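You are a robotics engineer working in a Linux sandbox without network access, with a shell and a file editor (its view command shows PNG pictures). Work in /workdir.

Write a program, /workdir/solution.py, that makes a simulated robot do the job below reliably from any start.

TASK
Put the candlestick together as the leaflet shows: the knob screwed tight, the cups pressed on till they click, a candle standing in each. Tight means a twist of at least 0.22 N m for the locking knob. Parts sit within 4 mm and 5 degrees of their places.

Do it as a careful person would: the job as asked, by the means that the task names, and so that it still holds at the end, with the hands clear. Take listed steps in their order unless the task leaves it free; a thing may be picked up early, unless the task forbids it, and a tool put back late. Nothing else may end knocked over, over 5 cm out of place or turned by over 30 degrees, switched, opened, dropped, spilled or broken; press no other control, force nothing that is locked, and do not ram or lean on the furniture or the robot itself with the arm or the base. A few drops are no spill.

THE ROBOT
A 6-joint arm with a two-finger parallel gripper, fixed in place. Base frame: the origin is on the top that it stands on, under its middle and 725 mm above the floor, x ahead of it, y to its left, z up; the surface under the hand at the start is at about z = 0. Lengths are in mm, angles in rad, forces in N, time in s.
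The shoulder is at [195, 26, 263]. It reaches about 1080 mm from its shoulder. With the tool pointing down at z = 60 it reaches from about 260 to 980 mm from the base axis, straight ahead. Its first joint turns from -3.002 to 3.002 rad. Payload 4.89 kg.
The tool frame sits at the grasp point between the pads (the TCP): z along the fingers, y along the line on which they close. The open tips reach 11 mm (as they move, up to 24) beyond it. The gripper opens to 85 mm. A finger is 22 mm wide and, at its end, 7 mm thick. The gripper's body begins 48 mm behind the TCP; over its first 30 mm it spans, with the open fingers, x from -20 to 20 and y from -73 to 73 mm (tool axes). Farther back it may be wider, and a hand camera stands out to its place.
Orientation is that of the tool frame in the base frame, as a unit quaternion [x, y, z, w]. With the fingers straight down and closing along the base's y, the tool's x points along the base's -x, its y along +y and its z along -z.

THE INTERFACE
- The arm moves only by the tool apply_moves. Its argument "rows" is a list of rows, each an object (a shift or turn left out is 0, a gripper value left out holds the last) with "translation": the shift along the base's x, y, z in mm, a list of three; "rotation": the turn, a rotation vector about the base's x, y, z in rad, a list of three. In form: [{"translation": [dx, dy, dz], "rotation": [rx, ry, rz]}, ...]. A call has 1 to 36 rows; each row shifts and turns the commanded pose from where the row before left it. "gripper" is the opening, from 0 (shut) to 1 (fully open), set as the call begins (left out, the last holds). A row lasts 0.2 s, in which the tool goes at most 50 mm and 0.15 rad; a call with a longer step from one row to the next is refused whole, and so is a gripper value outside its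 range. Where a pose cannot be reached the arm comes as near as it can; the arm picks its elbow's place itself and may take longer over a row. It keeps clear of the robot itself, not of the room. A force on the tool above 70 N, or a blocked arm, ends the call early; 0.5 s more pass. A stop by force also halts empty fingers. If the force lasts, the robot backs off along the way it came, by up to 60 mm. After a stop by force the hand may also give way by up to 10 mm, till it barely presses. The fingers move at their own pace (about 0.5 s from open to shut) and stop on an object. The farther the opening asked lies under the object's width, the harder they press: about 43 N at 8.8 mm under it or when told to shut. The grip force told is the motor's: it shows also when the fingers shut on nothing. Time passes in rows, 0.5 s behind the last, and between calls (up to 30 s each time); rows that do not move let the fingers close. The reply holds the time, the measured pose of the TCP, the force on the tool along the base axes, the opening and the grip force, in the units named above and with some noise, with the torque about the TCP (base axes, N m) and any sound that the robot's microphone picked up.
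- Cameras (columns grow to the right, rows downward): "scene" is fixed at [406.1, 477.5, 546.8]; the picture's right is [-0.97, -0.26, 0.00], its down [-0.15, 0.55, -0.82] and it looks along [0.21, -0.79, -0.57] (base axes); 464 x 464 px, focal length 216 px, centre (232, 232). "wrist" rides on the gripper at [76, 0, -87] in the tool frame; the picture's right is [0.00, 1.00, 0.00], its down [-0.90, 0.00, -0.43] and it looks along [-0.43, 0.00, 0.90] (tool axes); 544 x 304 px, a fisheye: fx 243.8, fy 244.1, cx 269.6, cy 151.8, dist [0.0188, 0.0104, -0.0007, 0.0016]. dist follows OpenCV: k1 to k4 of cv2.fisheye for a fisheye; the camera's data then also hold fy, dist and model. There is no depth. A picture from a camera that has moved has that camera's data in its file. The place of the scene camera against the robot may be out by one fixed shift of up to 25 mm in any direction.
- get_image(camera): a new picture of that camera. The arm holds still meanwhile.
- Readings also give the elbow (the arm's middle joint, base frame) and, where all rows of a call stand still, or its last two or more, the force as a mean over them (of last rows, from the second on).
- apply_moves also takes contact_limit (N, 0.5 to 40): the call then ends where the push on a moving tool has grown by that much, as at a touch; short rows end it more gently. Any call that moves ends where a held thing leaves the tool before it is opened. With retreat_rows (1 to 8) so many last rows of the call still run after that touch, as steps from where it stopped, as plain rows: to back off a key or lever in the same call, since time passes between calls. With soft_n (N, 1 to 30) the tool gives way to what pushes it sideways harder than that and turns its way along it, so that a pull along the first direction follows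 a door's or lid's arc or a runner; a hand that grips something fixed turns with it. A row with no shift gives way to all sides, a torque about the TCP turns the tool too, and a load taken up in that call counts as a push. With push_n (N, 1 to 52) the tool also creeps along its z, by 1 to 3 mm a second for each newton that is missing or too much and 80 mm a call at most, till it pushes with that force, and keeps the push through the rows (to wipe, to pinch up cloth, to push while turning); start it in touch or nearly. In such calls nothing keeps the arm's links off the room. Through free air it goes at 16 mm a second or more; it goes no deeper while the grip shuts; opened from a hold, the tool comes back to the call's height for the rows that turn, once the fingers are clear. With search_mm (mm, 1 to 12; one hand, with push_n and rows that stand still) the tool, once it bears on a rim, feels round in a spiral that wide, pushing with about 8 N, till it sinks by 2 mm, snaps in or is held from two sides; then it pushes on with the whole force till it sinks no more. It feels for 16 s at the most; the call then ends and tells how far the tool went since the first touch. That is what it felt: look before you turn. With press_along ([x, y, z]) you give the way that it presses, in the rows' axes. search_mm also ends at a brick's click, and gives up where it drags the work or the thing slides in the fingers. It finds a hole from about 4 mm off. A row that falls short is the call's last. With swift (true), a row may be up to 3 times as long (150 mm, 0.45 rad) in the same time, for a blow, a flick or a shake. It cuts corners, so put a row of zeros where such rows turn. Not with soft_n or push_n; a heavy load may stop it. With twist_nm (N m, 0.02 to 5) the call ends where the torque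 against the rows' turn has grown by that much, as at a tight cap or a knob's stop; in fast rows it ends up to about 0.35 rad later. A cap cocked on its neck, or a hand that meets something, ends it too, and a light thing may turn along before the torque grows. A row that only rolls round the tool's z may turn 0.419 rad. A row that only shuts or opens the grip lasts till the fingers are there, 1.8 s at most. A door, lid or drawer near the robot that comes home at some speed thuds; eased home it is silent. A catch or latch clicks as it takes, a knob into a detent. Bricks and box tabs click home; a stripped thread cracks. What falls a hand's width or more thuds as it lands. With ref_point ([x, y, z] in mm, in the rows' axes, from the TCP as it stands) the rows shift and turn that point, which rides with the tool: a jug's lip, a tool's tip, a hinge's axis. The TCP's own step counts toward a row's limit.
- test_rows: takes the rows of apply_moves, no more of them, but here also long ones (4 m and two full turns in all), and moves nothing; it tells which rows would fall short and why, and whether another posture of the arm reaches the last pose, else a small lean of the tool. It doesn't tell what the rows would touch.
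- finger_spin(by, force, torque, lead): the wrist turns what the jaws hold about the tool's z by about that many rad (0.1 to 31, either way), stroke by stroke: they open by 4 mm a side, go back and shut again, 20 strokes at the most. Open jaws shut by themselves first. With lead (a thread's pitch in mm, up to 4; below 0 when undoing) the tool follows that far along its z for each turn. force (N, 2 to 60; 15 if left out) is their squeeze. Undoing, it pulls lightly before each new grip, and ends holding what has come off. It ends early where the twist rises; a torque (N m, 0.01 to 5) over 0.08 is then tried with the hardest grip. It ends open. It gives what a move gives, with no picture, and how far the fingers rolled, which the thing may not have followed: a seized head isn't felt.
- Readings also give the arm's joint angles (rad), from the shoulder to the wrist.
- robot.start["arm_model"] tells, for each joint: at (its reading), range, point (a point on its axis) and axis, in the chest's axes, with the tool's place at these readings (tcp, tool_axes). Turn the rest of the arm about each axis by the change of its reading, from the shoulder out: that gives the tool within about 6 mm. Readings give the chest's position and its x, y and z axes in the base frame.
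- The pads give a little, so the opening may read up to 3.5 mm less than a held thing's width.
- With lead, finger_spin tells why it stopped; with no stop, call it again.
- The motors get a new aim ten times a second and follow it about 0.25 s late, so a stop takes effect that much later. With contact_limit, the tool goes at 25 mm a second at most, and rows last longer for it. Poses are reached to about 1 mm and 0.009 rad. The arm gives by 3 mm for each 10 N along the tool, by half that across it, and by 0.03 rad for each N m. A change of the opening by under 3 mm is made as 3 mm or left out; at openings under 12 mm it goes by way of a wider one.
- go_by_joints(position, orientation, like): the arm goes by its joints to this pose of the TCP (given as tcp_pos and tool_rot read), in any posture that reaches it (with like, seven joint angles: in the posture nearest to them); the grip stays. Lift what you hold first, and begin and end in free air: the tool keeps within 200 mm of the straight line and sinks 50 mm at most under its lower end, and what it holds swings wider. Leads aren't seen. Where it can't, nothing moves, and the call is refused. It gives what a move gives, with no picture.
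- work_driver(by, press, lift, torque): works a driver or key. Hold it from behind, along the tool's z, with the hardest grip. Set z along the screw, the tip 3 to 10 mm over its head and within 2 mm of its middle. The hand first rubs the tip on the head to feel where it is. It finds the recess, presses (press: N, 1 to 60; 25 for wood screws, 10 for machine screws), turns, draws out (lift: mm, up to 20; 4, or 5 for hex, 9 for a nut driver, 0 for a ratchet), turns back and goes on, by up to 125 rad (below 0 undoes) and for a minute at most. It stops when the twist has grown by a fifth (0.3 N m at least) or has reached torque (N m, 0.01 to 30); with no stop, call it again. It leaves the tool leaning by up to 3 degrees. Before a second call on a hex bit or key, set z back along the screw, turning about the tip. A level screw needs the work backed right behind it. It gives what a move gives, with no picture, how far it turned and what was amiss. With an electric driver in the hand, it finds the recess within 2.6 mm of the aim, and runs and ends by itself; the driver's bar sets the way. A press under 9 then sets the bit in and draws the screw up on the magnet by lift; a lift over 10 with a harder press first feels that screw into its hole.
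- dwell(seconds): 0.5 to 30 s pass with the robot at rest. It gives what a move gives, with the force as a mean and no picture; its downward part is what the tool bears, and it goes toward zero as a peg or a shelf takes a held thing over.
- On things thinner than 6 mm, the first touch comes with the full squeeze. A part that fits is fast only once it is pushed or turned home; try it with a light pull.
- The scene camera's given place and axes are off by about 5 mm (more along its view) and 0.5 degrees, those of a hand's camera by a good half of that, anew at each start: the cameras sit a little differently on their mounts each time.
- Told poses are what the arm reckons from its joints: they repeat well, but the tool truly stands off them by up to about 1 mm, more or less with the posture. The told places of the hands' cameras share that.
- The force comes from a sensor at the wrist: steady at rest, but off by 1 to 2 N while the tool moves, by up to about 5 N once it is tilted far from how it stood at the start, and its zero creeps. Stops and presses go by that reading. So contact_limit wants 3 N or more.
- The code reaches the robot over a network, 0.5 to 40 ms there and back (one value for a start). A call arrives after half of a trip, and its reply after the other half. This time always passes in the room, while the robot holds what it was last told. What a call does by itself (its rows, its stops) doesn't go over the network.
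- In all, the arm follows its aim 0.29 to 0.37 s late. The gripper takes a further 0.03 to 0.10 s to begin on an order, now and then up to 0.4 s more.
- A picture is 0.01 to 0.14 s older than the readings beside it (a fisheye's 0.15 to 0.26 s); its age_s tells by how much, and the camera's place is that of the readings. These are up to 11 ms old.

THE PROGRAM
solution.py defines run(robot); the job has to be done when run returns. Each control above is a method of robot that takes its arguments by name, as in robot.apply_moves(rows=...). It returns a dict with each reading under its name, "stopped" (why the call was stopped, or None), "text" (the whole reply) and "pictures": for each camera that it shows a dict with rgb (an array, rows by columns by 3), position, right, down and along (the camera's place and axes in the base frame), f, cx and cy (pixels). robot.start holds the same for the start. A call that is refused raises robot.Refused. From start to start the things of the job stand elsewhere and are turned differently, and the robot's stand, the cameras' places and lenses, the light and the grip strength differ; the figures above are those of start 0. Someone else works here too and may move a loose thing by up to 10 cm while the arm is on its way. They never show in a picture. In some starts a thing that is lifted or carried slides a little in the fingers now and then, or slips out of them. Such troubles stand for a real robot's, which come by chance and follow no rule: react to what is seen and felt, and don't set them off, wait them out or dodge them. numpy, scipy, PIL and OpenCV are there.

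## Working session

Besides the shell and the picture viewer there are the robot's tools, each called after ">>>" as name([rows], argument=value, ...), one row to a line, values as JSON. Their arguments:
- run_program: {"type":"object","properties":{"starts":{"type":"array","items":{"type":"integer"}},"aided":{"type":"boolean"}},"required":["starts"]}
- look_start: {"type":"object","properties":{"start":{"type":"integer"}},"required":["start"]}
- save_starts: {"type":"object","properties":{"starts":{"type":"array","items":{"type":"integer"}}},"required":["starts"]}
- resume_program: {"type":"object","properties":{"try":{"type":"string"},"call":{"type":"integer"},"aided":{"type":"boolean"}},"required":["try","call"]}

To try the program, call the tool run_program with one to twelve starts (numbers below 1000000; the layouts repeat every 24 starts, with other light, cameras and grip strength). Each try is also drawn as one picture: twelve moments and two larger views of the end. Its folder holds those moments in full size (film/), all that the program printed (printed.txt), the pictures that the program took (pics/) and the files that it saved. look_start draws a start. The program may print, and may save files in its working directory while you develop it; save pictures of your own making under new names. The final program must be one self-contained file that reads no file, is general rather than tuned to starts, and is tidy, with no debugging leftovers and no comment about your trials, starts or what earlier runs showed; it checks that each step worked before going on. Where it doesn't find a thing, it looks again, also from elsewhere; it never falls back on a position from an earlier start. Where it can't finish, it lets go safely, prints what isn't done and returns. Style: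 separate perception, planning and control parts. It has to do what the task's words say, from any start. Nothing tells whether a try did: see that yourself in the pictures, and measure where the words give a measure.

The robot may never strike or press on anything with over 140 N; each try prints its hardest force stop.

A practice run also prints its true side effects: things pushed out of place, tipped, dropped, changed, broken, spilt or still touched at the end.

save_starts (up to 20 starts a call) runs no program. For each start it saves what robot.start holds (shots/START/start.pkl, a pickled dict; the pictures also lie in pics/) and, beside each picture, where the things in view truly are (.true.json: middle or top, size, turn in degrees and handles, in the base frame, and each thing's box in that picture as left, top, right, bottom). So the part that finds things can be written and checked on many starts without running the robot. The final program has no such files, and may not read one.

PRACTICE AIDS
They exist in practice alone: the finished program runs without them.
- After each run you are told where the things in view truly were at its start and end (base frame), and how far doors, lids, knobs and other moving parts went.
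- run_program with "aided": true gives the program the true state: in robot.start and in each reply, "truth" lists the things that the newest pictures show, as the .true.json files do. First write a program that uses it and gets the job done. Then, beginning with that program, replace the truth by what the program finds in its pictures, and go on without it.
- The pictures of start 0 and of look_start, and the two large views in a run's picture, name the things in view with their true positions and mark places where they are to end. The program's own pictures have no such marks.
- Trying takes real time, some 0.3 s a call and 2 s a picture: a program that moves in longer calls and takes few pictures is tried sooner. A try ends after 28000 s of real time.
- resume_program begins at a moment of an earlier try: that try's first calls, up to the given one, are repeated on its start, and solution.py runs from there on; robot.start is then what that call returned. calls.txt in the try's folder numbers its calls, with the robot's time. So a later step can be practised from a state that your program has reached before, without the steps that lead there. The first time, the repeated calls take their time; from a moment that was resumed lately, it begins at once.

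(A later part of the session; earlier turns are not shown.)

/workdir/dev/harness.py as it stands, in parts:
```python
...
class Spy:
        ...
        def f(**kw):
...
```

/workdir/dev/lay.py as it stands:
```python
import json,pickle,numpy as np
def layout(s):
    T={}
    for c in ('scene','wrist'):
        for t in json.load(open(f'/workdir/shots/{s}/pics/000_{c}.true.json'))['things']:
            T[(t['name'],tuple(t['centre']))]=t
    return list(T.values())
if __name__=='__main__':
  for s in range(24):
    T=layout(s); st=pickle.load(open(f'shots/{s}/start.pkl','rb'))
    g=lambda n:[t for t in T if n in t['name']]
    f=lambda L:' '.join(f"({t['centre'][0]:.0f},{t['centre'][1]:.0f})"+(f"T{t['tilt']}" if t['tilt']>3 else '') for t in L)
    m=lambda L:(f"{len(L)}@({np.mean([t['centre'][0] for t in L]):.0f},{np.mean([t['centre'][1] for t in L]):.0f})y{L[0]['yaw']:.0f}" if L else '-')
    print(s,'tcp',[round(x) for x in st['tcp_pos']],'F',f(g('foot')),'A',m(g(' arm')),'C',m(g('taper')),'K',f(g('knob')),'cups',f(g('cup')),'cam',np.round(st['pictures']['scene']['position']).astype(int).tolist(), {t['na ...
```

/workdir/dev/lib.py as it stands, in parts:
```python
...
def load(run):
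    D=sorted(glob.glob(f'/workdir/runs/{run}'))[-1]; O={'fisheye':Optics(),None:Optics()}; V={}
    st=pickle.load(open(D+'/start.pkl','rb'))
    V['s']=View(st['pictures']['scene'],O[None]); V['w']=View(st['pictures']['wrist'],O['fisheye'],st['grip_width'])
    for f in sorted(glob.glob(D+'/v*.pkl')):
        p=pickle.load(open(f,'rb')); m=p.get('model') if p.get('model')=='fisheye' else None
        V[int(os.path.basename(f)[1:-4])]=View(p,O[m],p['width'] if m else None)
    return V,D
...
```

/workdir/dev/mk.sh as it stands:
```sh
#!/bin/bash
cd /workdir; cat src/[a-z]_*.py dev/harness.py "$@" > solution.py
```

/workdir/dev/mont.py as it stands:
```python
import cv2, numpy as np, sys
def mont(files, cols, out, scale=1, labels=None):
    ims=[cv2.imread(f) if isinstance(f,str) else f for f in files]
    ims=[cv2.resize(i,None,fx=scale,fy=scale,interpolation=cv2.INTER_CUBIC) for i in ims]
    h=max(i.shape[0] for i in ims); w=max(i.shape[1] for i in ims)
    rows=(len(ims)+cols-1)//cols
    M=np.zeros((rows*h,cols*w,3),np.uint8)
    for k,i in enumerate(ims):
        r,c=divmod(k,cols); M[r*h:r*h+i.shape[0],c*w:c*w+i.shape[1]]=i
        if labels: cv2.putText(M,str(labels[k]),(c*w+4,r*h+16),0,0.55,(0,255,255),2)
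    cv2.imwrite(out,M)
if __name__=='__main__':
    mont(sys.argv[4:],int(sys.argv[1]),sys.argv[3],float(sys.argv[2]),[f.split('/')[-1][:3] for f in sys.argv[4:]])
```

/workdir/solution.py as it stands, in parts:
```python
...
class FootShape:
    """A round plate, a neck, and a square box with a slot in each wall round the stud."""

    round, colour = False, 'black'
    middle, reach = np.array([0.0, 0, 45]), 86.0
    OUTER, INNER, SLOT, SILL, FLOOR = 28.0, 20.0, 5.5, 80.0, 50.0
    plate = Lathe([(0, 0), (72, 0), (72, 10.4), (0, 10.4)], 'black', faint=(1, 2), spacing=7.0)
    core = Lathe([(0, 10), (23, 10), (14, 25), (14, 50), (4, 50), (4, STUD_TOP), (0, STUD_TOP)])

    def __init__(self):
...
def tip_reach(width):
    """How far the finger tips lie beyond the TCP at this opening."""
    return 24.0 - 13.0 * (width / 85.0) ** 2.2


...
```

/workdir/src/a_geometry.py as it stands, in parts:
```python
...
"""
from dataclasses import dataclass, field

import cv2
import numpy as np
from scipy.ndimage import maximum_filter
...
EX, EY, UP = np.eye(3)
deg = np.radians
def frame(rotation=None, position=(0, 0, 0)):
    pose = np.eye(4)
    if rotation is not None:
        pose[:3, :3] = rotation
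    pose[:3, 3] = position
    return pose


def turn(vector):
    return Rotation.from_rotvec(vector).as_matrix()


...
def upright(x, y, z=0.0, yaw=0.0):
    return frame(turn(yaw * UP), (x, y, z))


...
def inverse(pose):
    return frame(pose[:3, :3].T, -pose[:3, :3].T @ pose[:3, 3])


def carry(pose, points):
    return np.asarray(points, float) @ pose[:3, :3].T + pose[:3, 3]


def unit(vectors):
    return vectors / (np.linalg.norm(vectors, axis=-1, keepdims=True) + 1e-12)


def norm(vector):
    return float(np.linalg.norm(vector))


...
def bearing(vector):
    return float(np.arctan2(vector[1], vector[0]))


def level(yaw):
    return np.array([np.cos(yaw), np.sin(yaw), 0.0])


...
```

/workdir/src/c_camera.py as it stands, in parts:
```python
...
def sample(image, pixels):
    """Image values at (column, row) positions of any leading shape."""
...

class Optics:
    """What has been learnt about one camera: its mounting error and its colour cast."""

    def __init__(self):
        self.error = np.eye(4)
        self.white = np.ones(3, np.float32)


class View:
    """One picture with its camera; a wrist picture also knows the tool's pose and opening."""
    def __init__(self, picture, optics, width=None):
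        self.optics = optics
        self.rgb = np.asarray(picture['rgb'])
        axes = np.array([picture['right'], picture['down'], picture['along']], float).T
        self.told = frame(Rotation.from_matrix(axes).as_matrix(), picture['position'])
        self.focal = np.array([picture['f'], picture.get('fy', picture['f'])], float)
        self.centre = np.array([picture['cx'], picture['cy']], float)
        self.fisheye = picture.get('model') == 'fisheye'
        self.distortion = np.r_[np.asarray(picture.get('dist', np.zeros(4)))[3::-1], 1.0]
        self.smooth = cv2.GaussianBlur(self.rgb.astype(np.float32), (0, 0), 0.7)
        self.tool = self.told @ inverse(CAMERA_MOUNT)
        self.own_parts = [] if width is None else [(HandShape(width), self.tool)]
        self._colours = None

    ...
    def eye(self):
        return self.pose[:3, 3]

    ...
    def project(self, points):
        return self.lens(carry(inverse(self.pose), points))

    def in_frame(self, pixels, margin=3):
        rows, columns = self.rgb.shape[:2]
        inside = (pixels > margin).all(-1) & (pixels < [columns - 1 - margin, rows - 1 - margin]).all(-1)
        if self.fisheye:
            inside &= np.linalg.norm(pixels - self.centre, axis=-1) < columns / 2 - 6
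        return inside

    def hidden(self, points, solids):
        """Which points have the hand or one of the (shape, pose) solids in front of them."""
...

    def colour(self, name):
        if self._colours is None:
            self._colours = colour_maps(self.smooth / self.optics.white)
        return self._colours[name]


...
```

View /workdir/view/a.png

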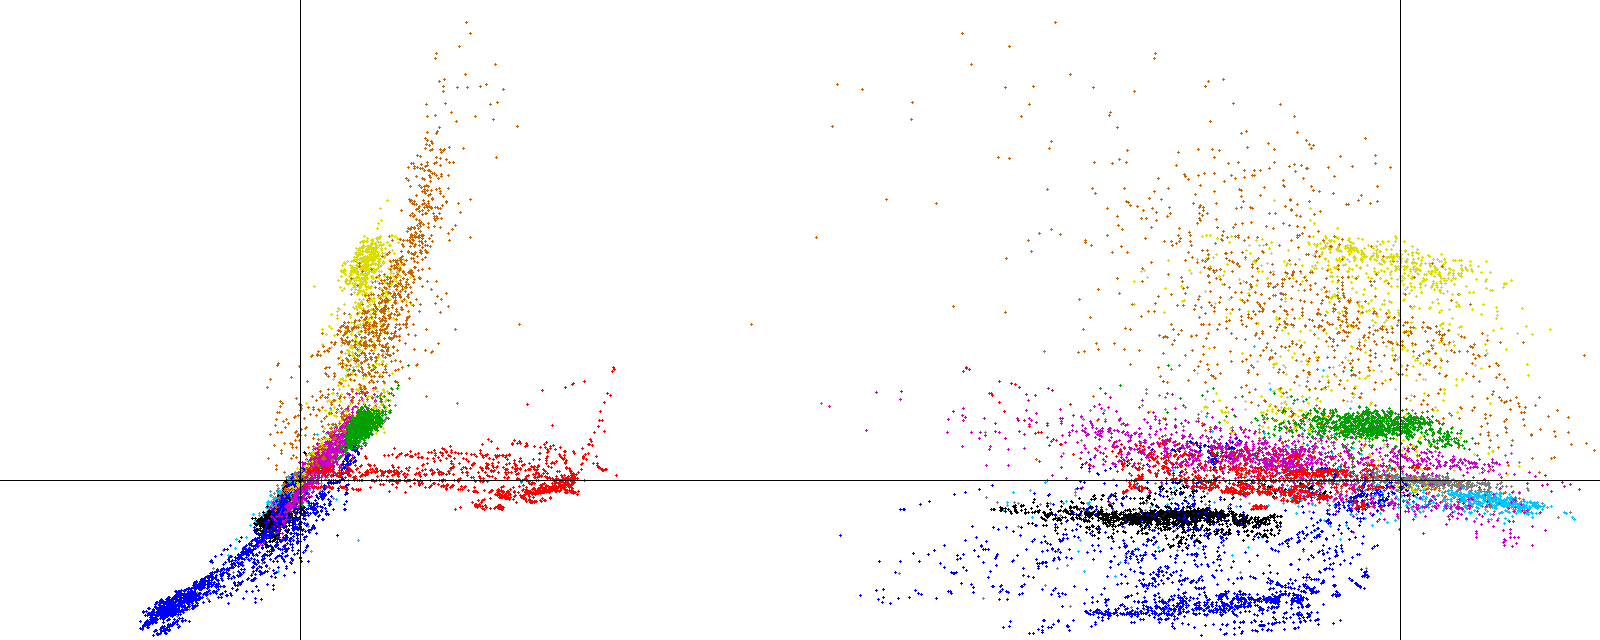

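```bash
cd /workdir; python - <<'E'
import re
a=open('src/a_geometry.py').read()
a=a.replace("from dataclasses import dataclass, field\n","from dataclasses import dataclass\nfrom functools import lru_cache\nfrom itertools import product\n")
open('src/a_geometry.py','w').write(a)
E
cat > src/b_shapes.py <<'E'
# ======================================================================================
# Shapes of the kit, of what stands round it, and of the hand
# ======================================================================================
# A shape tells how far points are from it.  The kit's shapes also give sample points on the
# edges that an eye may see, as rows of (point, tangent, outward direction of an outline).
# A "solid" is a pair of a shape and its pose.

FOOT_TOP, STUD_TOP = 101.0, 115.0
ARM_BOTTOM, ARM_TOP = 58.0, 102.0      # an arm's frame is that of the foot it hangs in
PEG = np.array([109.7, 0.0, 113.5])    # the top of an arm's peg
PEG_LENGTH, CUP_FLOOR, CUP_RIM = 11.5, 15.2, 35.1


def edge_rows(points, tangents, outward):
    points = np.atleast_2d(points)
    return np.hstack([points, np.broadcast_to(tangents, points.shape),
                      np.broadcast_to(outward, points.shape)])


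def line_edge(start, end, outward=(0, 0, 0), spacing=3.0, margin=1.8):
    start, end = np.array(start, float), np.array(end, float)
    length = norm(end - start)
    count = max(1, round((length - 2 * margin) / spacing) + 1)
    along = np.linspace(margin, length - margin, count) if count > 1 else np.array([length / 2])
    tangent = (end - start) / length
    return edge_rows(start + along[:, None] * tangent, tangent, outward)


def turned_rows(rows, pose):
    """Edge samples given in a frame, expressed in the frame that holds this pose."""
    return np.c_[carry(pose, rows[:, :3]), (rows[:, 3:].reshape(-1, 3) @ pose[:3, :3].T).reshape(-1, 6)]


def box_distance(offsets):
    """Signed distance from a box, from how far a point is beyond each pair of its faces."""
    return np.linalg.norm(np.maximum(offsets, 0), axis=-1) + np.minimum(offsets.max(-1), 0)


class Outline:
    """A closed plane outline, counter-clockwise, with a table of signed distances."""

    def __init__(self, corners):
        self.corners = np.array(corners, float)
        sides = unit(np.roll(self.corners, -1, axis=0) - self.corners)
        self.normals = np.c_[sides[:, 1], -sides[:, 0]]
        self.sharp = (self.normals * np.roll(self.normals, 1, axis=0)).sum(1) < np.cos(deg(38))
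        self.cell = max(0.25, np.ptp(self.corners, axis=0).max() / 600)
        self.low, self.high = self.corners.min(0) - 40, self.corners.max(0) + 40
        inner = np.zeros(np.ceil((self.high - self.low) / self.cell).astype(int)[::-1] + 2, np.uint8)
        cv2.fillPoly(inner, [np.round((self.corners - self.low) / self.cell).astype(np.int32)], 1)
        outside, inside = (cv2.distanceTransform(a, cv2.DIST_L2, 5) for a in (1 - inner, inner))
        self.table = (outside - inside + inner) * self.cell

    def distance(self, u, v):
        a, b = np.clip(u, self.low[0], self.high[0]), np.clip(v, self.low[1], self.high[1])
        rows, columns = ((c - low) / self.cell + 0.5 for c, low in ((b, self.low[1]), (a, self.low[0])))
        return self.table[rows.astype(int), columns.astype(int)] + np.hypot(u - a, v - b)


class Shape:
    """corners span the shape; it looks the same again after a turn about z by period (0: any turn)."""

    def __init__(self, corners, colour=None, period=2 * np.pi):
        self.corners, self.colour, self.period = np.array(corners, float), colour, period
        self.middle = (self.corners.min(0) + self.corners.max(0)) / 2
        self.reach = float(np.linalg.norm(self.corners - self.middle, axis=1).max()) + 1

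    def holds(self, points):
        return self.distance(points) < -0.3

    @lru_cache(maxsize=None)
    def filling(self, spacing):
        """Points on a grid that fill the shape."""
        axes = [np.linspace(low, high, int((high - low) / spacing) + 2)
                for low, high in zip(self.corners.min(0), self.corners.max(0))]
        points = np.stack(np.meshgrid(*[(a[1:] + a[:-1]) / 2 for a in axes]), axis=-1).reshape(-1, 3)
        return points[self.distance(points) < spacing / 4]


class Block(Shape):
    """A box that stands on its frame's origin."""

    def __init__(self, length, width, height, colour=None):
        super().__init__(list(product((-length / 2, length / 2), (-width / 2, width / 2), (0, height))),
                         colour, np.pi)
        self.half = np.array([length, width, height]) / 2

    def distance(self, points):
        return box_distance(np.abs(points - self.middle) - self.half)


class Slab(Shape):
    """An outline in the x-z plane, with a thickness along y."""

    def __init__(self, corners, thickness, colour=None):
        self.outline, self.half = Outline(corners), thickness / 2
        super().__init__([(x, y, z) for x, z in corners for y in (-self.half, self.half)], colour)

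    def distance(self, points):
        across = np.abs(points[..., 1]) - self.half
        return box_distance(np.stack([self.outline.distance(points[..., 0], points[..., 2]), across], axis=-1))

    @lru_cache(maxsize=None)
    def _creases(self):
        """Edge samples with the normals of the two faces that meet there, and if sharply."""
        corners, normals = (np.insert(a, 1, 0, axis=1) for a in (self.outline.corners, self.outline.normals))
        side, creases = self.half * EY, []
        for k, (corner, following) in enumerate(zip(corners, np.roll(corners, -1, axis=0))):
            creases += [(line_edge(corner + s * side, following + s * side, spacing=3.5), normals[k], s * EY, True)
                        for s in (1, -1)]
            creases.append((line_edge(corner - side, corner + side, spacing=1.0, margin=2.0),
                            normals[k - 1], normals[k], self.outline.sharp[k]))
        counts = [len(crease[0]) for crease in creases]
        rows, *faces = zip(*creases)
        return np.vstack(rows), *(np.repeat(values, counts, axis=0) for values in faces)

    def edges(self, eye):
        rows, first, second, sharp = self._creases()
        facing = np.array([(normals * unit(eye - rows[:, :3])).sum(1) for normals in (first, second)])
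        rim = (facing.max(0) > 0.1) & (facing.min(0) <= 0)
        return np.c_[rows[:, :6], (first + second) * rim[:, None]][rim | sharp & (facing.min(0) > 0)]


class Lathe(Shape):
    """A body of revolution about z, from its (radius, z) profile; faint corners show only as outlines."""

    def __init__(self, profile, colour=None, faint=(), spacing=3.0):
        self.profile, self.faint, self.spacing = np.array(profile, float), faint, spacing
        self.outline = Outline(profile + [(-r, z) for r, z in profile[-2:0:-1]])
        super().__init__([r * level(k * np.pi / 6) + z * UP for r, z in profile[1:-1] for k in range(12)], colour, 0.0)

    def distance(self, points):
        return self.outline.distance(np.hypot(points[..., 0], points[..., 1]), points[..., 2])

    def edges(self, eye):
        return np.vstack([part(k, eye) for k in range(1, len(self.profile) - 1) for part in (self._ring, self._flanks)])

    def _ring(self, k, eye):
        radius, z = self.profile[k]
        angles = np.linspace(0, 2 * np.pi, max(12, int(2 * np.pi * radius / self.spacing)), False)
        radial = np.c_[np.cos(angles), np.sin(angles), 0 * angles]
        points = radius * radial + z * UP
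        normals = [n[0] * radial + n[1] * UP for n in self.outline.normals[k - 1:k + 1]]
        facing = np.array([(n * unit(eye - points)).sum(1) for n in normals])
        rim = (facing.max(0) > 0) & (facing.min(0) <= 0)
        crease = (facing.min(0) > 0) & self.outline.sharp[k] & (k not in self.faint)
        tangents = np.c_[-radial[:, 1], radial[:, 0], 0 * angles]
        return edge_rows(points, tangents, (normals[0] + normals[1]) * rim[:, None])[rim | crease]

    def _flanks(self, k, eye):
        (r0, z0), (r1, z1) = self.profile[k:k + 2]
        rows = [np.zeros((0, 9))]
        if z1 - z0 > 2.4:
            cosine = (r0 + (r1 - r0) / (z1 - z0) * (eye[2] - z0)) / (norm(eye[:2]) + 1e-9)
            for side in (1, -1) if abs(cosine) < 0.9 else ():
                radial = level(bearing(eye) + side * np.arccos(cosine))
                rows.append(line_edge(r0 * radial + z0 * UP, r1 * radial + z1 * UP, radial))
        return np.vstack(rows)


class Union(Shape):
    """Several solids taken as one shape."""

    def __init__(self, solids, colour=None):
        self.solids = solids
        super().__init__(np.vstack([carry(pose, shape.corners) for shape, pose in solids]), colour)

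    def distance(self, points):
        return np.min([shape.distance(carry(inverse(pose), points)) for shape, pose in self.solids], axis=0)

    def edges(self, eye):
        return np.vstack([turned_rows(shape.edges(carry(inverse(pose), eye)), pose) for shape, pose in self.solids])


class FootShape(Shape):
    """A round plate, a neck, and a square box with a slot in each wall round the stud."""

    OUTER, INNER, SLOT, SILL, FLOOR = 28.0, 20.0, 5.5, 80.0, 50.0
    plate = Lathe([(0, 0), (72, 0), (72, 10.4), (0, 10.4)], 'black', faint=(1, 2), spacing=7.0)
    core = Lathe([(0, 10), (23, 10), (14, 25), (14, 56), (4, 56), (4, STUD_TOP), (0, STUD_TOP)])

    def __init__(self):
        a, b, g = self.OUTER, self.INNER, self.SLOT
        corners = [(a, g), (a, a), (g, a), (g, b), (b, b), (b, g)]
        quarter = np.vstack([line_edge((*p, FOOT_TOP), (*q, FOOT_TOP), spacing=2.5)
                             for p, q in zip(corners, corners[1:] + corners[:1])])
        self.top = np.vstack([turned_rows(quarter, upright(0, 0, 0, k * np.pi / 2)) for k in range(4)])
        super().__init__(np.vstack([self.plate.corners, self.core.corners]), None, np.pi / 2)

    def distance(self, points):
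        x, y, z = np.abs(points[..., 0]), np.abs(points[..., 1]), points[..., 2]
        box = box_distance(np.stack([x - self.OUTER, y - self.OUTER, np.maximum(self.FLOOR - z, z - FOOT_TOP)], -1))
        hollow = np.maximum(np.minimum(self.INNER - np.maximum(x, y), z - self.FLOOR - 6),
                            np.minimum(self.SLOT - np.minimum(x, y), z - self.SILL))
        return np.min([np.maximum(box, hollow), self.plate.distance(points), self.core.distance(points)], axis=0)

    def edges(self, eye):
        return np.vstack([self.top, self.plate.edges(eye)])


class HandShape(Shape):
    """What the fingers and their links hide from the hand's camera, a little oversize."""

    def __init__(self, width):
        self.half, self.tip = width / 2, tip_reach(width)
        super().__init__(list(product((-21, 21), (-self.half - 62, self.half + 62), (-75, self.tip + 2))))

    def holds(self, points):
        x, y, back = np.abs(points[..., 0]), np.abs(points[..., 1]), self.tip - points[..., 2]
        pads = (x < 12.5) & (y > self.half - 1.2) & (y < self.half + 10 + 0.25 * back) & (back > -1.5) & (back < 45)
        inner = np.interp(back, [36, 52, 85], [self.half - 1.2, self.half - 8, 0])
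        outer = np.interp(back, [36, 52, 100], [self.half + 30, self.half + 42, 75])
        return pads | (x < 21) & (y > inner) & (y < outer) & (back > 36) & (back < 100)

    def distance(self, points):
        return np.where(self.holds(points), -1.0, 10.0)


def tip_reach(width):
    """How far the finger tips lie beyond the TCP at this opening."""
    return 24.0 - 13.0 * (max(width, 0.0) / 85.0) ** 2.2


@lru_cache(maxsize=None)
def hand_shape(width):
    return HandShape(width)


def post(radius, height, colour=None):
    return Lathe([(0, 0), (radius, 0), (radius, height), (0, height)], colour)


FOOT = FootShape()
ARM = Union([(Slab([(10.5, 58), (19.5, 58), (19.5, 80), (28.5, 80), (28.5, 58), (85, 58), (98, 61), (108, 68),
                    (115, 78), (119, 90), (120, 96), (120, 102), (100, 102), (97.3, 91.5), (95, 85.5), (90.5, 81.3),
                    (84, 79.5), (58, 79.5), (52, 81), (47.5, 84.7), (44.3, 92), (41.5, 102), (10.5, 102)], 10.0),
              np.eye(4)),
             (Lathe([(0, 101), (4, 101), (4, 112.3), (3, 114), (0, 114)], faint=(1, 2, 3), spacing=1.6),
              upright(110, 0))], 'blue')
KNOB = Lathe([(0, 0), (23, 0), (23, 3.9), (11.6, 3.9), (11.6, 17), (16.2, 17), (16.2, 33), (10.8, 39.1), (0, 39.1)],
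             'red', faint=(3, 4))
CUP = Lathe([(0, 0), (7.3, 0), (7.3, 12), (20, 14.8), (20, 15.3), (13, 15.2), (13, 33), (13.55, CUP_RIM),
             (11.5, CUP_RIM), (11, 32), (11, CUP_FLOOR), (0, CUP_FLOOR)], 'yellow', faint=(2, 4, 5, 9, 10))
CANDLE = Lathe([(0, 0), (10.1, 0), (10.1, 81), (9.4, 86), (7.6, 91), (4.6, 94.6), (1.5, 96), (0, 96)], 'yellow')

ARM_RACK, CANDLE_RACK, CUP_RACK = Block(120, 165, 22, 'rack'), Block(200, 60, 28, 'wood'), Block(220, 54, 14, 'wood')
MUG = post(55, 110, 'teal')
SHEET = Slab([(-96, 0), (-80, 0), (96, 253), (96, 265), (88, 265)], 420, 'paper')      # the leaflet faces -x
LEAFLET = Slab([(-100, 0), (100, 0), (100, 270), (88, 270)], 430)
WALL = Slab([(170, 0), (400, 0), (400, 1200), (170, 1200)], 900)                       # in the leaflet's frame
STAND = [(Block(300, 444, 33), upright(0, 0, 68)), (post(80, 330), upright(60, 0)), (post(45, 900), upright(-95, -165))]


E
python - <<'E'
c=open('/workdir/src/c_camera.py').read()
c=c.replace('''class Optics:
    """What has been learnt about one camera: its mounting error and its colour cast."""

    def __init__(self):
        self.error = np.eye(4)
        self.white = np.ones(3, np.float32)
''','''def ramp(values, low, high):
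    return np.clip((values - low) / (high - low), 0, 1)


def tones_of(image):
    """Red over green, green over blue, and green, as logarithms."""
    red, green, blue = np.moveaxis(np.log(image + 4), -1, 0)
    return np.stack([red - green, green - blue, green], axis=-1)


def colour_maps(tones):
    """How much each pixel looks like each material, from its tones against the table's hue."""
    a, b, light = np.moveaxis(tones, -1, 0)
    table = ramp(np.hypot(a - 0.01, 0.7 * (b - 0.01)), 0.075, 0.045)
    light = light - np.median(light[table > 0.5] if table.sum() > 500 else light)
    blue = ramp(-a - b, 0.36, 0.58) * ramp(-b, 0.15, 0.25) * ramp(light, 0.25, 0.0)
    red = ramp(a - np.abs(b), 0.2, 0.4)
    yellow = ramp(b - 0.8 * a, 0.14, 0.3) * ramp(b, 0.1, 0.2)
    wood = ramp(a, 0.07, 0.13) * (1 - yellow) * (1 - red)
    grey = ramp(-a - b, 0.55, 0.35)
    return {'table': table * ramp(light, -1.2, -0.8), 'blue': blue, 'red': red, 'yellow': yellow, 'wood': wood,
            'rack': np.maximum(wood, blue), 'teal': ramp(-a - np.abs(b), 0.15, 0.3),
            'black': grey * ramp(-a - b, 0.08, 0.15) * ramp(light, -0.3, -0.5),
            'paper': grey * ramp(-a - b, 0.04, 0.09) * ramp(light, -0.3, -0.05)}


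class Optics:
    """What has been learnt about one camera: its mounting error and the table's hue in it."""

    def __init__(self):
        self.error = np.eye(4)
        self.cast = np.zeros(3, np.float32)

    def learn_cast(self, views, centre):
        """Take the commonest hue on the table round this point as the table's."""
        points = np.array([(centre[0] + x, centre[1] + y, 0.0) for x, y in product(range(-240, 241, 12), repeat=2)])
        hues = np.vstack([tones_of(sample(view.smooth, view.project(points[view.sees(points)])))[:, :2]
                          for view in views])
        company = (np.linalg.norm(hues[::4, None] - hues[::4], axis=2) < 0.03).sum(1)
        common = hues[::4][company.argmax()]
        self.cast[:2] = np.median(hues[np.linalg.norm(hues - common, axis=1) < 0.05], axis=0)
''')
c=c.replace("[(HandShape(width), self.tool)]","[(hand_shape(round(width)), self.tool)]")
c=c.replace('''    def colour(self, name):
        if self._colours is None:
            self._colours = colour_maps(self.smooth / self.optics.white)
''','''    def sees(self, points, solids=()):
        seen = self.in_frame(self.project(points))
        seen[seen] = ~self.hidden(points[seen], solids)
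        return seen

    def cover(self, mask, solids):
        """Clear the pixels that the solids take up in a mask of the picture's size."""
        for shape, pose in solids:
            spacing = max(3, round(shape.reach / 25))
            points = carry(pose, shape.filling(spacing))
            pixels = self.project(points)
            radii = 1 + 0.75 * spacing * self.focal[0] / np.maximum(np.linalg.norm(points - self.eye, axis=1), 30)
            near = (np.abs(pixels - self.centre) < self.centre + 20).all(1)
            for pixel, radius in zip(np.round(pixels[near]).astype(int).tolist(), radii[near].round().astype(int).tolist()):
                cv2.circle(mask, pixel, radius, 0, -1)

    def colour(self, name):
        if self._colours is None:
            self._colours = colour_maps(tones_of(self.smooth) - self.optics.cast)
''')
open('/workdir/src/c_camera.py','w').write(c)
E
cat > src/d_chart.py <<'E'
# ======================================================================================
# Perception: the table from above
# ======================================================================================

def resting(shape, place, yaw=0.0, tilt=0.0, height=0.0):
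    """The pose of a shape that is rolled by tilt, has its middle over a place and its underside at a height."""
    rotation = turn(yaw * UP) @ turn(tilt * EX)
    middle = rotation @ shape.middle
    return frame(rotation, (place[0] - middle[0], place[1] - middle[1], height - (shape.corners @ rotation[2]).min()))


class Chart:
    """Maps of each colour at chosen heights over the table, merged from several views."""

    CELL = 5.0
    X, Y = np.meshgrid(np.arange(-350.0, 1150, CELL), np.arange(-1150.0, 600, CELL))

    def __init__(self, views, covered=()):
        self.views = views
        self.masks = [view.in_frame(np.dstack(np.indices(view.rgb.shape[:2])[::-1])).astype(np.float32)
                      for view in views]
        for view, mask in zip(views, self.masks):
            view.cover(mask, view.own_parts)
        self._sights = {}
        self.cover(covered)

    def cover(self, solids):
        """Leave known solids out of all that is looked for from now on."""
        self._layers = {}
        for view, mask in zip(self.views, self.masks):
            view.cover(mask, solids)

    def _sight(self, z):
        """For each view: where the cells at this height show, and how sharply."""
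        if z not in self._sights:
            points = np.dstack([self.X, self.Y, np.full_like(self.X, z)])
            self._sights[z] = [(view.project(points).astype(np.float32),
                                np.minimum(500 / np.linalg.norm(points - view.eye, axis=2), 1.3).astype(np.float32) ** 3)
                               for view in self.views]
        return self._sights[z]

    def layer(self, colour, z):
        if (colour, z) not in self._layers:
            total, weight = 0.0, 0.05
            for view, mask, (pixels, sharpness) in zip(self.views, self.masks, self._sight(z)):
                seen = cv2.remap(mask, pixels, None, cv2.INTER_NEAREST) * sharpness
                total, weight = total + seen * cv2.remap(view.colour(colour), pixels, None, cv2.INTER_LINEAR), weight + seen
            self._layers[colour, z] = (total / weight) ** 2
        return self._layers[colour, z]

    def _match(self, shape, pose):
        """For each cell: how well the shape's colour fills the shape there and ends at its sides."""
        gap = max(1, round(0.07 * shape.reach / self.CELL))
        offsets = self.CELL * np.arange(-(shape.reach // self.CELL + 3 * gap + 1), shape.reach // self.CELL + 3 * gap + 2)
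        x, y = np.meshgrid(offsets, offsets)
        low, top = (f(carry(pose, shape.corners)[:, 2]) for f in (np.min, np.max))
        scores = []
        for z in 4 * np.round(np.arange(top - 5, low + min(8, (top - low) / 3), -max(12, (top - low) / 5)) / 4):
            inner = shape.distance(carry(inverse(pose), np.dstack([x, y, np.full_like(x, z)]))) < self.CELL / 3
            near, far = (cv2.dilate(inner.astype(np.uint8), cv2.getStructuringElement(cv2.MORPH_ELLIPSE, (k, k)))
                         for k in (2 * gap + 1, 6 * gap + 1))
            if inner.any():
                kernel = inner / inner.sum() - (far - near) / float((far - near).sum())
                scores.append((inner.sum() ** 0.5, cv2.filter2D(self.layer(shape.colour, z), -1, kernel.astype(np.float32))))
        return sum(weight * score for weight, score in scores) / sum(weight for weight, _ in scores)

    def spot(self, shape, tilt=0.0, height=0.0, least=0.2):
        """(score, pose) of the places where the shape seems to rest in this way, best first."""
        period = shape.period if tilt == 0 else 2 * np.pi
        yaws = np.arange(0, max(period, 1e-3), max(deg(5), 5 / shape.reach))
        best, which = np.full(self.X.shape, -1.0), np.zeros(self.X.shape)
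        for yaw in yaws:
            score = self._match(shape, resting(shape, (0, 0), yaw, tilt, height))
            which[score > best] = yaw
            best = np.maximum(best, score)
        peaks = zip(*np.nonzero((best == maximum_filter(best, 9)) & (best > least)))
        return sorted(((float(best[at]), resting(shape, (self.X[at], self.Y[at]), which[at], tilt, height))
                       for at in peaks), key=lambda found: -found[0])


E
cat > dev/t6.py <<'E'
from lib import *
def middle(shape,p): return carry(p,shape.middle)
for run in sys.argv[1:]:
    V,D=load(run); T=pickle.load(open(D+'/truth.pkl','rb')); st=pickle.load(open(D+'/start.pkl','rb'))
    W=[V[k] for k in (2,4,7,9,11)]; t0=time.time()
    W[0].optics.learn_cast(W[:2],st['tcp_pos']); V['s'].optics.learn_cast([V['s'],V[5]],st['tcp_pos']); print(run,W[0].optics.cast,V['s'].optics.cast)
    for nm,views in (('first',[V['s'],V['w'],V[2],V[4]]),('second',W)):
        ch=Chart(views,STAND); print(nm,time.time()-t0)
        def show(name,shape,n=3,**k):
            t0=time.time(); L=ch.spot(shape,least=0.08,**k); out=[]
            for s,p in L[:n]:
                m=middle(shape,p); c=[t for t in T if t['name']==name]
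                e=min(c,key=lambda t:norm(m[:2]-t['centre'][:2])) if c else None
                out.append(f"{s:.2f}@({m[0]:.0f},{m[1]:.0f})y{np.degrees(bearing(p[:3,0])):.0f}"+(f" e{norm(m[:2]-e['centre'][:2]):.0f}/{(np.degrees(bearing(p[:3,0]))-e['yaw']+180)%360-180:.0f}" if e else ''))
            print(f'  {name} {time.time()-t0:.1f}s',' | '.join(out)); return L
        if nm=='first': L=show('leaflet',SHEET,2); leaf=L[0][1]
        ch.cover([(LEAFLET,leaf)])
        L=show('candlestick foot',FOOT.plate,2)
        show('arm holder',ARM_RACK,2)
        L=show('taper candle',CANDLE,6,height=6)
        if nm=='first': continue
        show('candlestick arm',ARM,6,height=12)
        show('locking knob',KNOB,2); show('mug',MUG,2)
        show('candle holder',CANDLE_RACK,3); show('cup holder',CUP_RACK,3)
        ch.cover([(CANDLE,p) for s,p in L[:4]]); show('candle cup',CUP,6)
E
cd dev; python t6.py 011_start1 011_start4 011_start10
```

```text
011_start1 [0.06 0.12 0.  ] [0.06 0.14 0.  ]
first 0.21805167198181152
  leaflet 3.1s 0.35@(-10,-495)y0 e59/-90 | 0.25@(-80,-385)y-80 e130/-170
  candlestick foot 0.1s 0.39@(265,-590)y0 e4/55 | 0.17@(930,-650)y0 e666/55
  arm holder 0.3s 0.52@(-350,-10)y90 e981/4 | 0.45@(250,-780)y175 e11/89
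  taper candle 0.2s 0.55@(320,-245)y0 e189/-116 | 0.52@(150,-335)y0 e3/-116 | 0.49@(175,-375)y0 e4/-116 | 0.49@(365,-235)y0 e234/-116 | 0.46@(180,-150)y0 e119/-116 | 0.41@(115,-240)y0 e8/-116
second 4.117997884750366
  candlestick foot 0.1s 0.39@(265,-585)y0 e3/55 | 0.18@(315,-570)y0 e51/55
  arm holder 0.4s 0.59@(245,-785)y175 e5/89 | 0.55@(-350,-5)y90 e985/4
  taper candle 0.3s 0.69@(150,-335)y0 e3/-116 | 0.66@(175,-380)y0 e1/-116 | 0.62@(130,-285)y0 e5/-116 | 0.54@(110,-245)y0 e1/-116 | 0.44@(320,-245)y0 e189/-116 | 0.40@(175,-150)y0 e116/-116
  candlestick arm 2.0s 0.47@(250,-810)y170 e7/-6 | 0.45@(245,-725)y175 e4/-1 | 0.43@(240,-850)y170 e3/-6 | 0.42@(245,-765)y-10 e4/174 | 0.41@(280,-810)y90 e37/-86 | 0.36@(290,-770)y85 e44/-91
  locking knob 0.2s 0.46@(110,-955)y0 e3/-153
  mug 0.1s 
  candle holder 0.6s 0.77@(275,-330)y95 e134/-21 | 0.49@(140,-310)y115 e3/-1 | 0.37@(275,320)y80 e646/-36
  cup holder 0.4s 0.89@(275,-330)y100 e2/1 | 0.51@(140,-305)y115 e137/16 | 0.41@(790,-680)y0 e622/-99
  candle cup 0.1s 0.80@(170,-145)y0 e4/66 | 0.70@(375,-230)y0 e3/-168 | 0.53@(325,-245)y0 e4/94 | 0.36@(385,-300)y0 e5/81 | 0.08@(120,-295)y0 e160/66
011_start4 [0.03 0.14 0.  ] [0.04 0.16 0.  ]
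first 0.19147729873657227
  leaflet 3.0s 0.30@(530,-375)y0 e37/90 | 0.23@(640,-370)y-95 e73/-5
  candlestick foot 0.0s 0.40@(290,-300)y0 e0/165 | 0.14@(605,195)y0 e587/165
  arm holder 0.4s 0.60@(350,-75)y160 e4/-92 | 0.47@(735,-105)y175 e382/-77
  taper candle 0.2s 0.64@(350,-465)y0 e8/90 | 0.63@(350,-515)y0 e8/90 | 0.62@(350,-565)y0 e8/90 | 0.61@(355,-615)y0 e7/90 | 0.38@(180,-725)y0 e209/90 | 0.18@(415,-590)y0 e65/90
second 4.059049844741821
  candlestick foot 0.1s 0.39@(290,-300)y0 e0/165 | 0.16@(-260,-335)y0 e551/165
  arm holder 0.4s 0.58@(350,-75)y160 e4/-92 | 0.45@(735,-100)y170 e382/-82
  taper candle 0.3s 0.72@(350,-510)y0 e4/90 | 0.72@(350,-460)y0 e4/90 | 0.66@(350,-560)y0 e4/90 | 0.59@(350,-610)y0 e4/90 | 0.31@(420,-650)y0 e79/90 | 0.30@(100,-350)y0 e275/90
  candlestick arm 2.1s 0.48@(355,-55)y-20 e6/-2 | 0.47@(370,-15)y-20 e4/-2 | 0.47@(345,-95)y-20 e3/-2 | 0.43@(330,-135)y-20 e5/-2 | 0.30@(295,-30)y155 e71/173 | 0.30@(280,-70)y155 e72/173
  locking knob 0.2s 0.78@(125,-450)y0 e4/-153
  mug 0.1s 0.45@(580,175)y0
  candle holder 0.6s 0.77@(235,-590)y95 e131/-175 | 0.50@(350,-530)y90 e4/-180 | 0.41@(775,360)y55 e988/145
  cup holder 0.4s 0.92@(235,-595)y90 e4/178 | 0.50@(220,320)y0 e912/88 | 0.48@(350,-540)y90 e124/178
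  candle cup 0.1s 0.75@(420,-655)y0 e11/-67 | 0.71@(95,-355)y0 e9/96 | 0.70@(200,-720)y0 e7/-78 | 0.48@(310,-480)y0 e5/90
011_start10 [0.06 0.14 0.  ] [0.03 0.11 0.  ]
first 0.17913460731506348
  leaflet 3.1s 0.26@(570,295)y-50 e109/-5 | 0.26@(545,275)y-50 e114/-5
  candlestick foot 0.0s 0.38@(315,-170)y0 e5/165 | 0.18@(335,595)y0 e765/165
  arm holder 0.3s 0.38@(370,140)y10 e24/67 | 0.37@(605,-260)y25 e476/82
  taper candle 0.2s 0.53@(675,-135)y0 e6/48 | 0.48@(710,-175)y0 e9/48 | 0.45@(740,-210)y0 e6/48 | 0.40@(770,-245)y0 e7/48 | 0.40@(540,-165)y0 e140/48 | 0.25@(735,-90)y0 e72/48
second 4.063313722610474
  candlestick foot 0.1s 0.41@(315,-170)y0 e5/165 | 0.19@(335,595)y0 e765/165
  arm holder 0.4s 0.41@(-125,370)y165 e548/-138 | 0.38@(375,140)y15 e22/72
  taper candle 0.3s 0.55@(775,-245)y0 e4/48 | 0.49@(675,-135)y0 e6/48 | 0.48@(740,-210)y0 e6/48 | 0.41@(710,-175)y0 e9/48 | 0.38@(625,-215)y0 e97/48 | 0.29@(565,-170)y0 e117/48
  candlestick arm 2.0s 0.34@(400,135)y25 e10/-8 | 0.33@(425,100)y25 e12/-8 | 0.33@(380,170)y25 e12/-8 | 0.32@(345,150)y-60 e38/-93 | 0.31@(360,205)y25 e15/-8 | 0.27@(365,115)y-60 e40/-93
  locking knob 0.2s 0.69@(260,240)y0 e9/78
  mug 0.1s 0.26@(340,510)y0
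  candle holder 0.6s 0.72@(625,-275)y140 e135/-172 | 0.43@(720,-185)y130 e5/178 | 0.36@(-125,375)y120 e1018/168
  cup holder 0.4s 0.85@(625,-275)y140 e3/-180 | 0.48@(725,-190)y130 e130/170 | 0.44@(-130,395)y110 e1007/150
  candle cup 0.1s 0.70@(740,-85)y0 e11/1 | 0.63@(625,-215)y0 e4/53 | 0.59@(560,-165)y0 e4/-18 | 0.46@(720,-360)y0 e2/-95
```

```bash
cd /workdir/dev; cat > t7.py <<'E'
from lib import *
ims=[]
for s in (4,7,17,20):
    st=pickle.load(open(f'/workdir/shots/{s}/start.pkl','rb')); T=layout(s); t=[t for t in T if t['name']=='leaflet'][0]
    L=upright(*t['centre'][:2],0,deg(t['yaw']+90))
    for c in ('scene',):
        v=View(st['pictures'][c],Optics()); im=cv2.resize(v.rgb[...,::-1].copy(),None,fx=2,fy=2)
        C=np.array([(-96,-210,0),(-96,210,0),(90,210,265),(90,-210,265)])
        for a,b in zip(C,np.roll(C,-1,0)):
            for u in v.project(carry(L,np.linspace(a,b,40)))*2+.5: cv2.circle(im,(int(u[0]),int(u[1])),1,(0,0,255),-1)
        u=(v.project(carry(L,[0,0,130]))*2).astype(int); x0,y0=np.clip(u-200,0,528); ims.append(im[y0:y0+400,x0:x0+400])
mont(ims,4,'/workdir/view/a.png')
E
python t7.py
```

```text
(no output)
```

View /workdir/view/a.png

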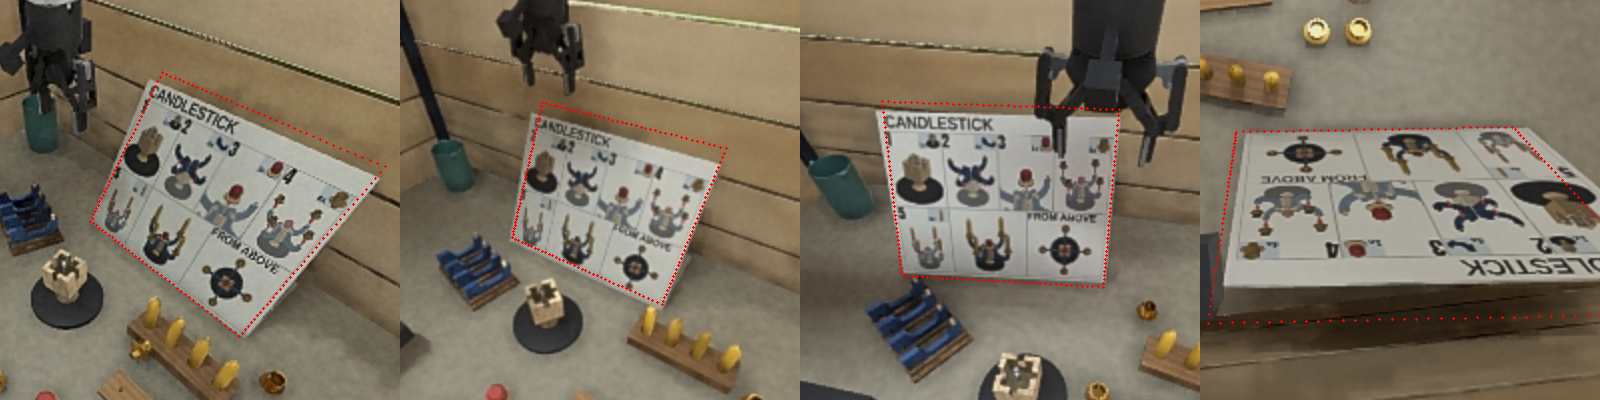

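```bash
cd /workdir; python - <<'E'
b=open('src/b_shapes.py').read()
b=b.replace("Slab([(-96, 0), (-80, 0), (96, 253), (96, 265), (88, 265)], 420, 'paper')","Slab([(-100, 0), (-90, 0), (59, 262), (49, 262)], 420, 'paper')")
b=b.replace("Slab([(-100, 0), (100, 0), (100, 270), (88, 270)], 430)","Slab([(-100, 0), (100, 0), (100, 265), (50, 265)], 425)")
open('src/b_shapes.py','w').write(b)
E
cd dev; python t6.py 011_start1 011_start4 011_start10 | grep leaflet; cd ..; dev/mk.sh dev/x4.py; python -c "import solution"
```

```text
  leaflet 3.1s 0.29@(5,-495)y0 e73/-90 | 0.25@(-75,-385)y-80 e129/-170
  leaflet 2.5s 0.28@(535,-380)y-170 e32/-80 | 0.26@(560,-565)y45 e190/135
  leaflet 3.0s 0.28@(555,275)y-50 e106/-5 | 0.27@(645,210)y160 e5/-155
```

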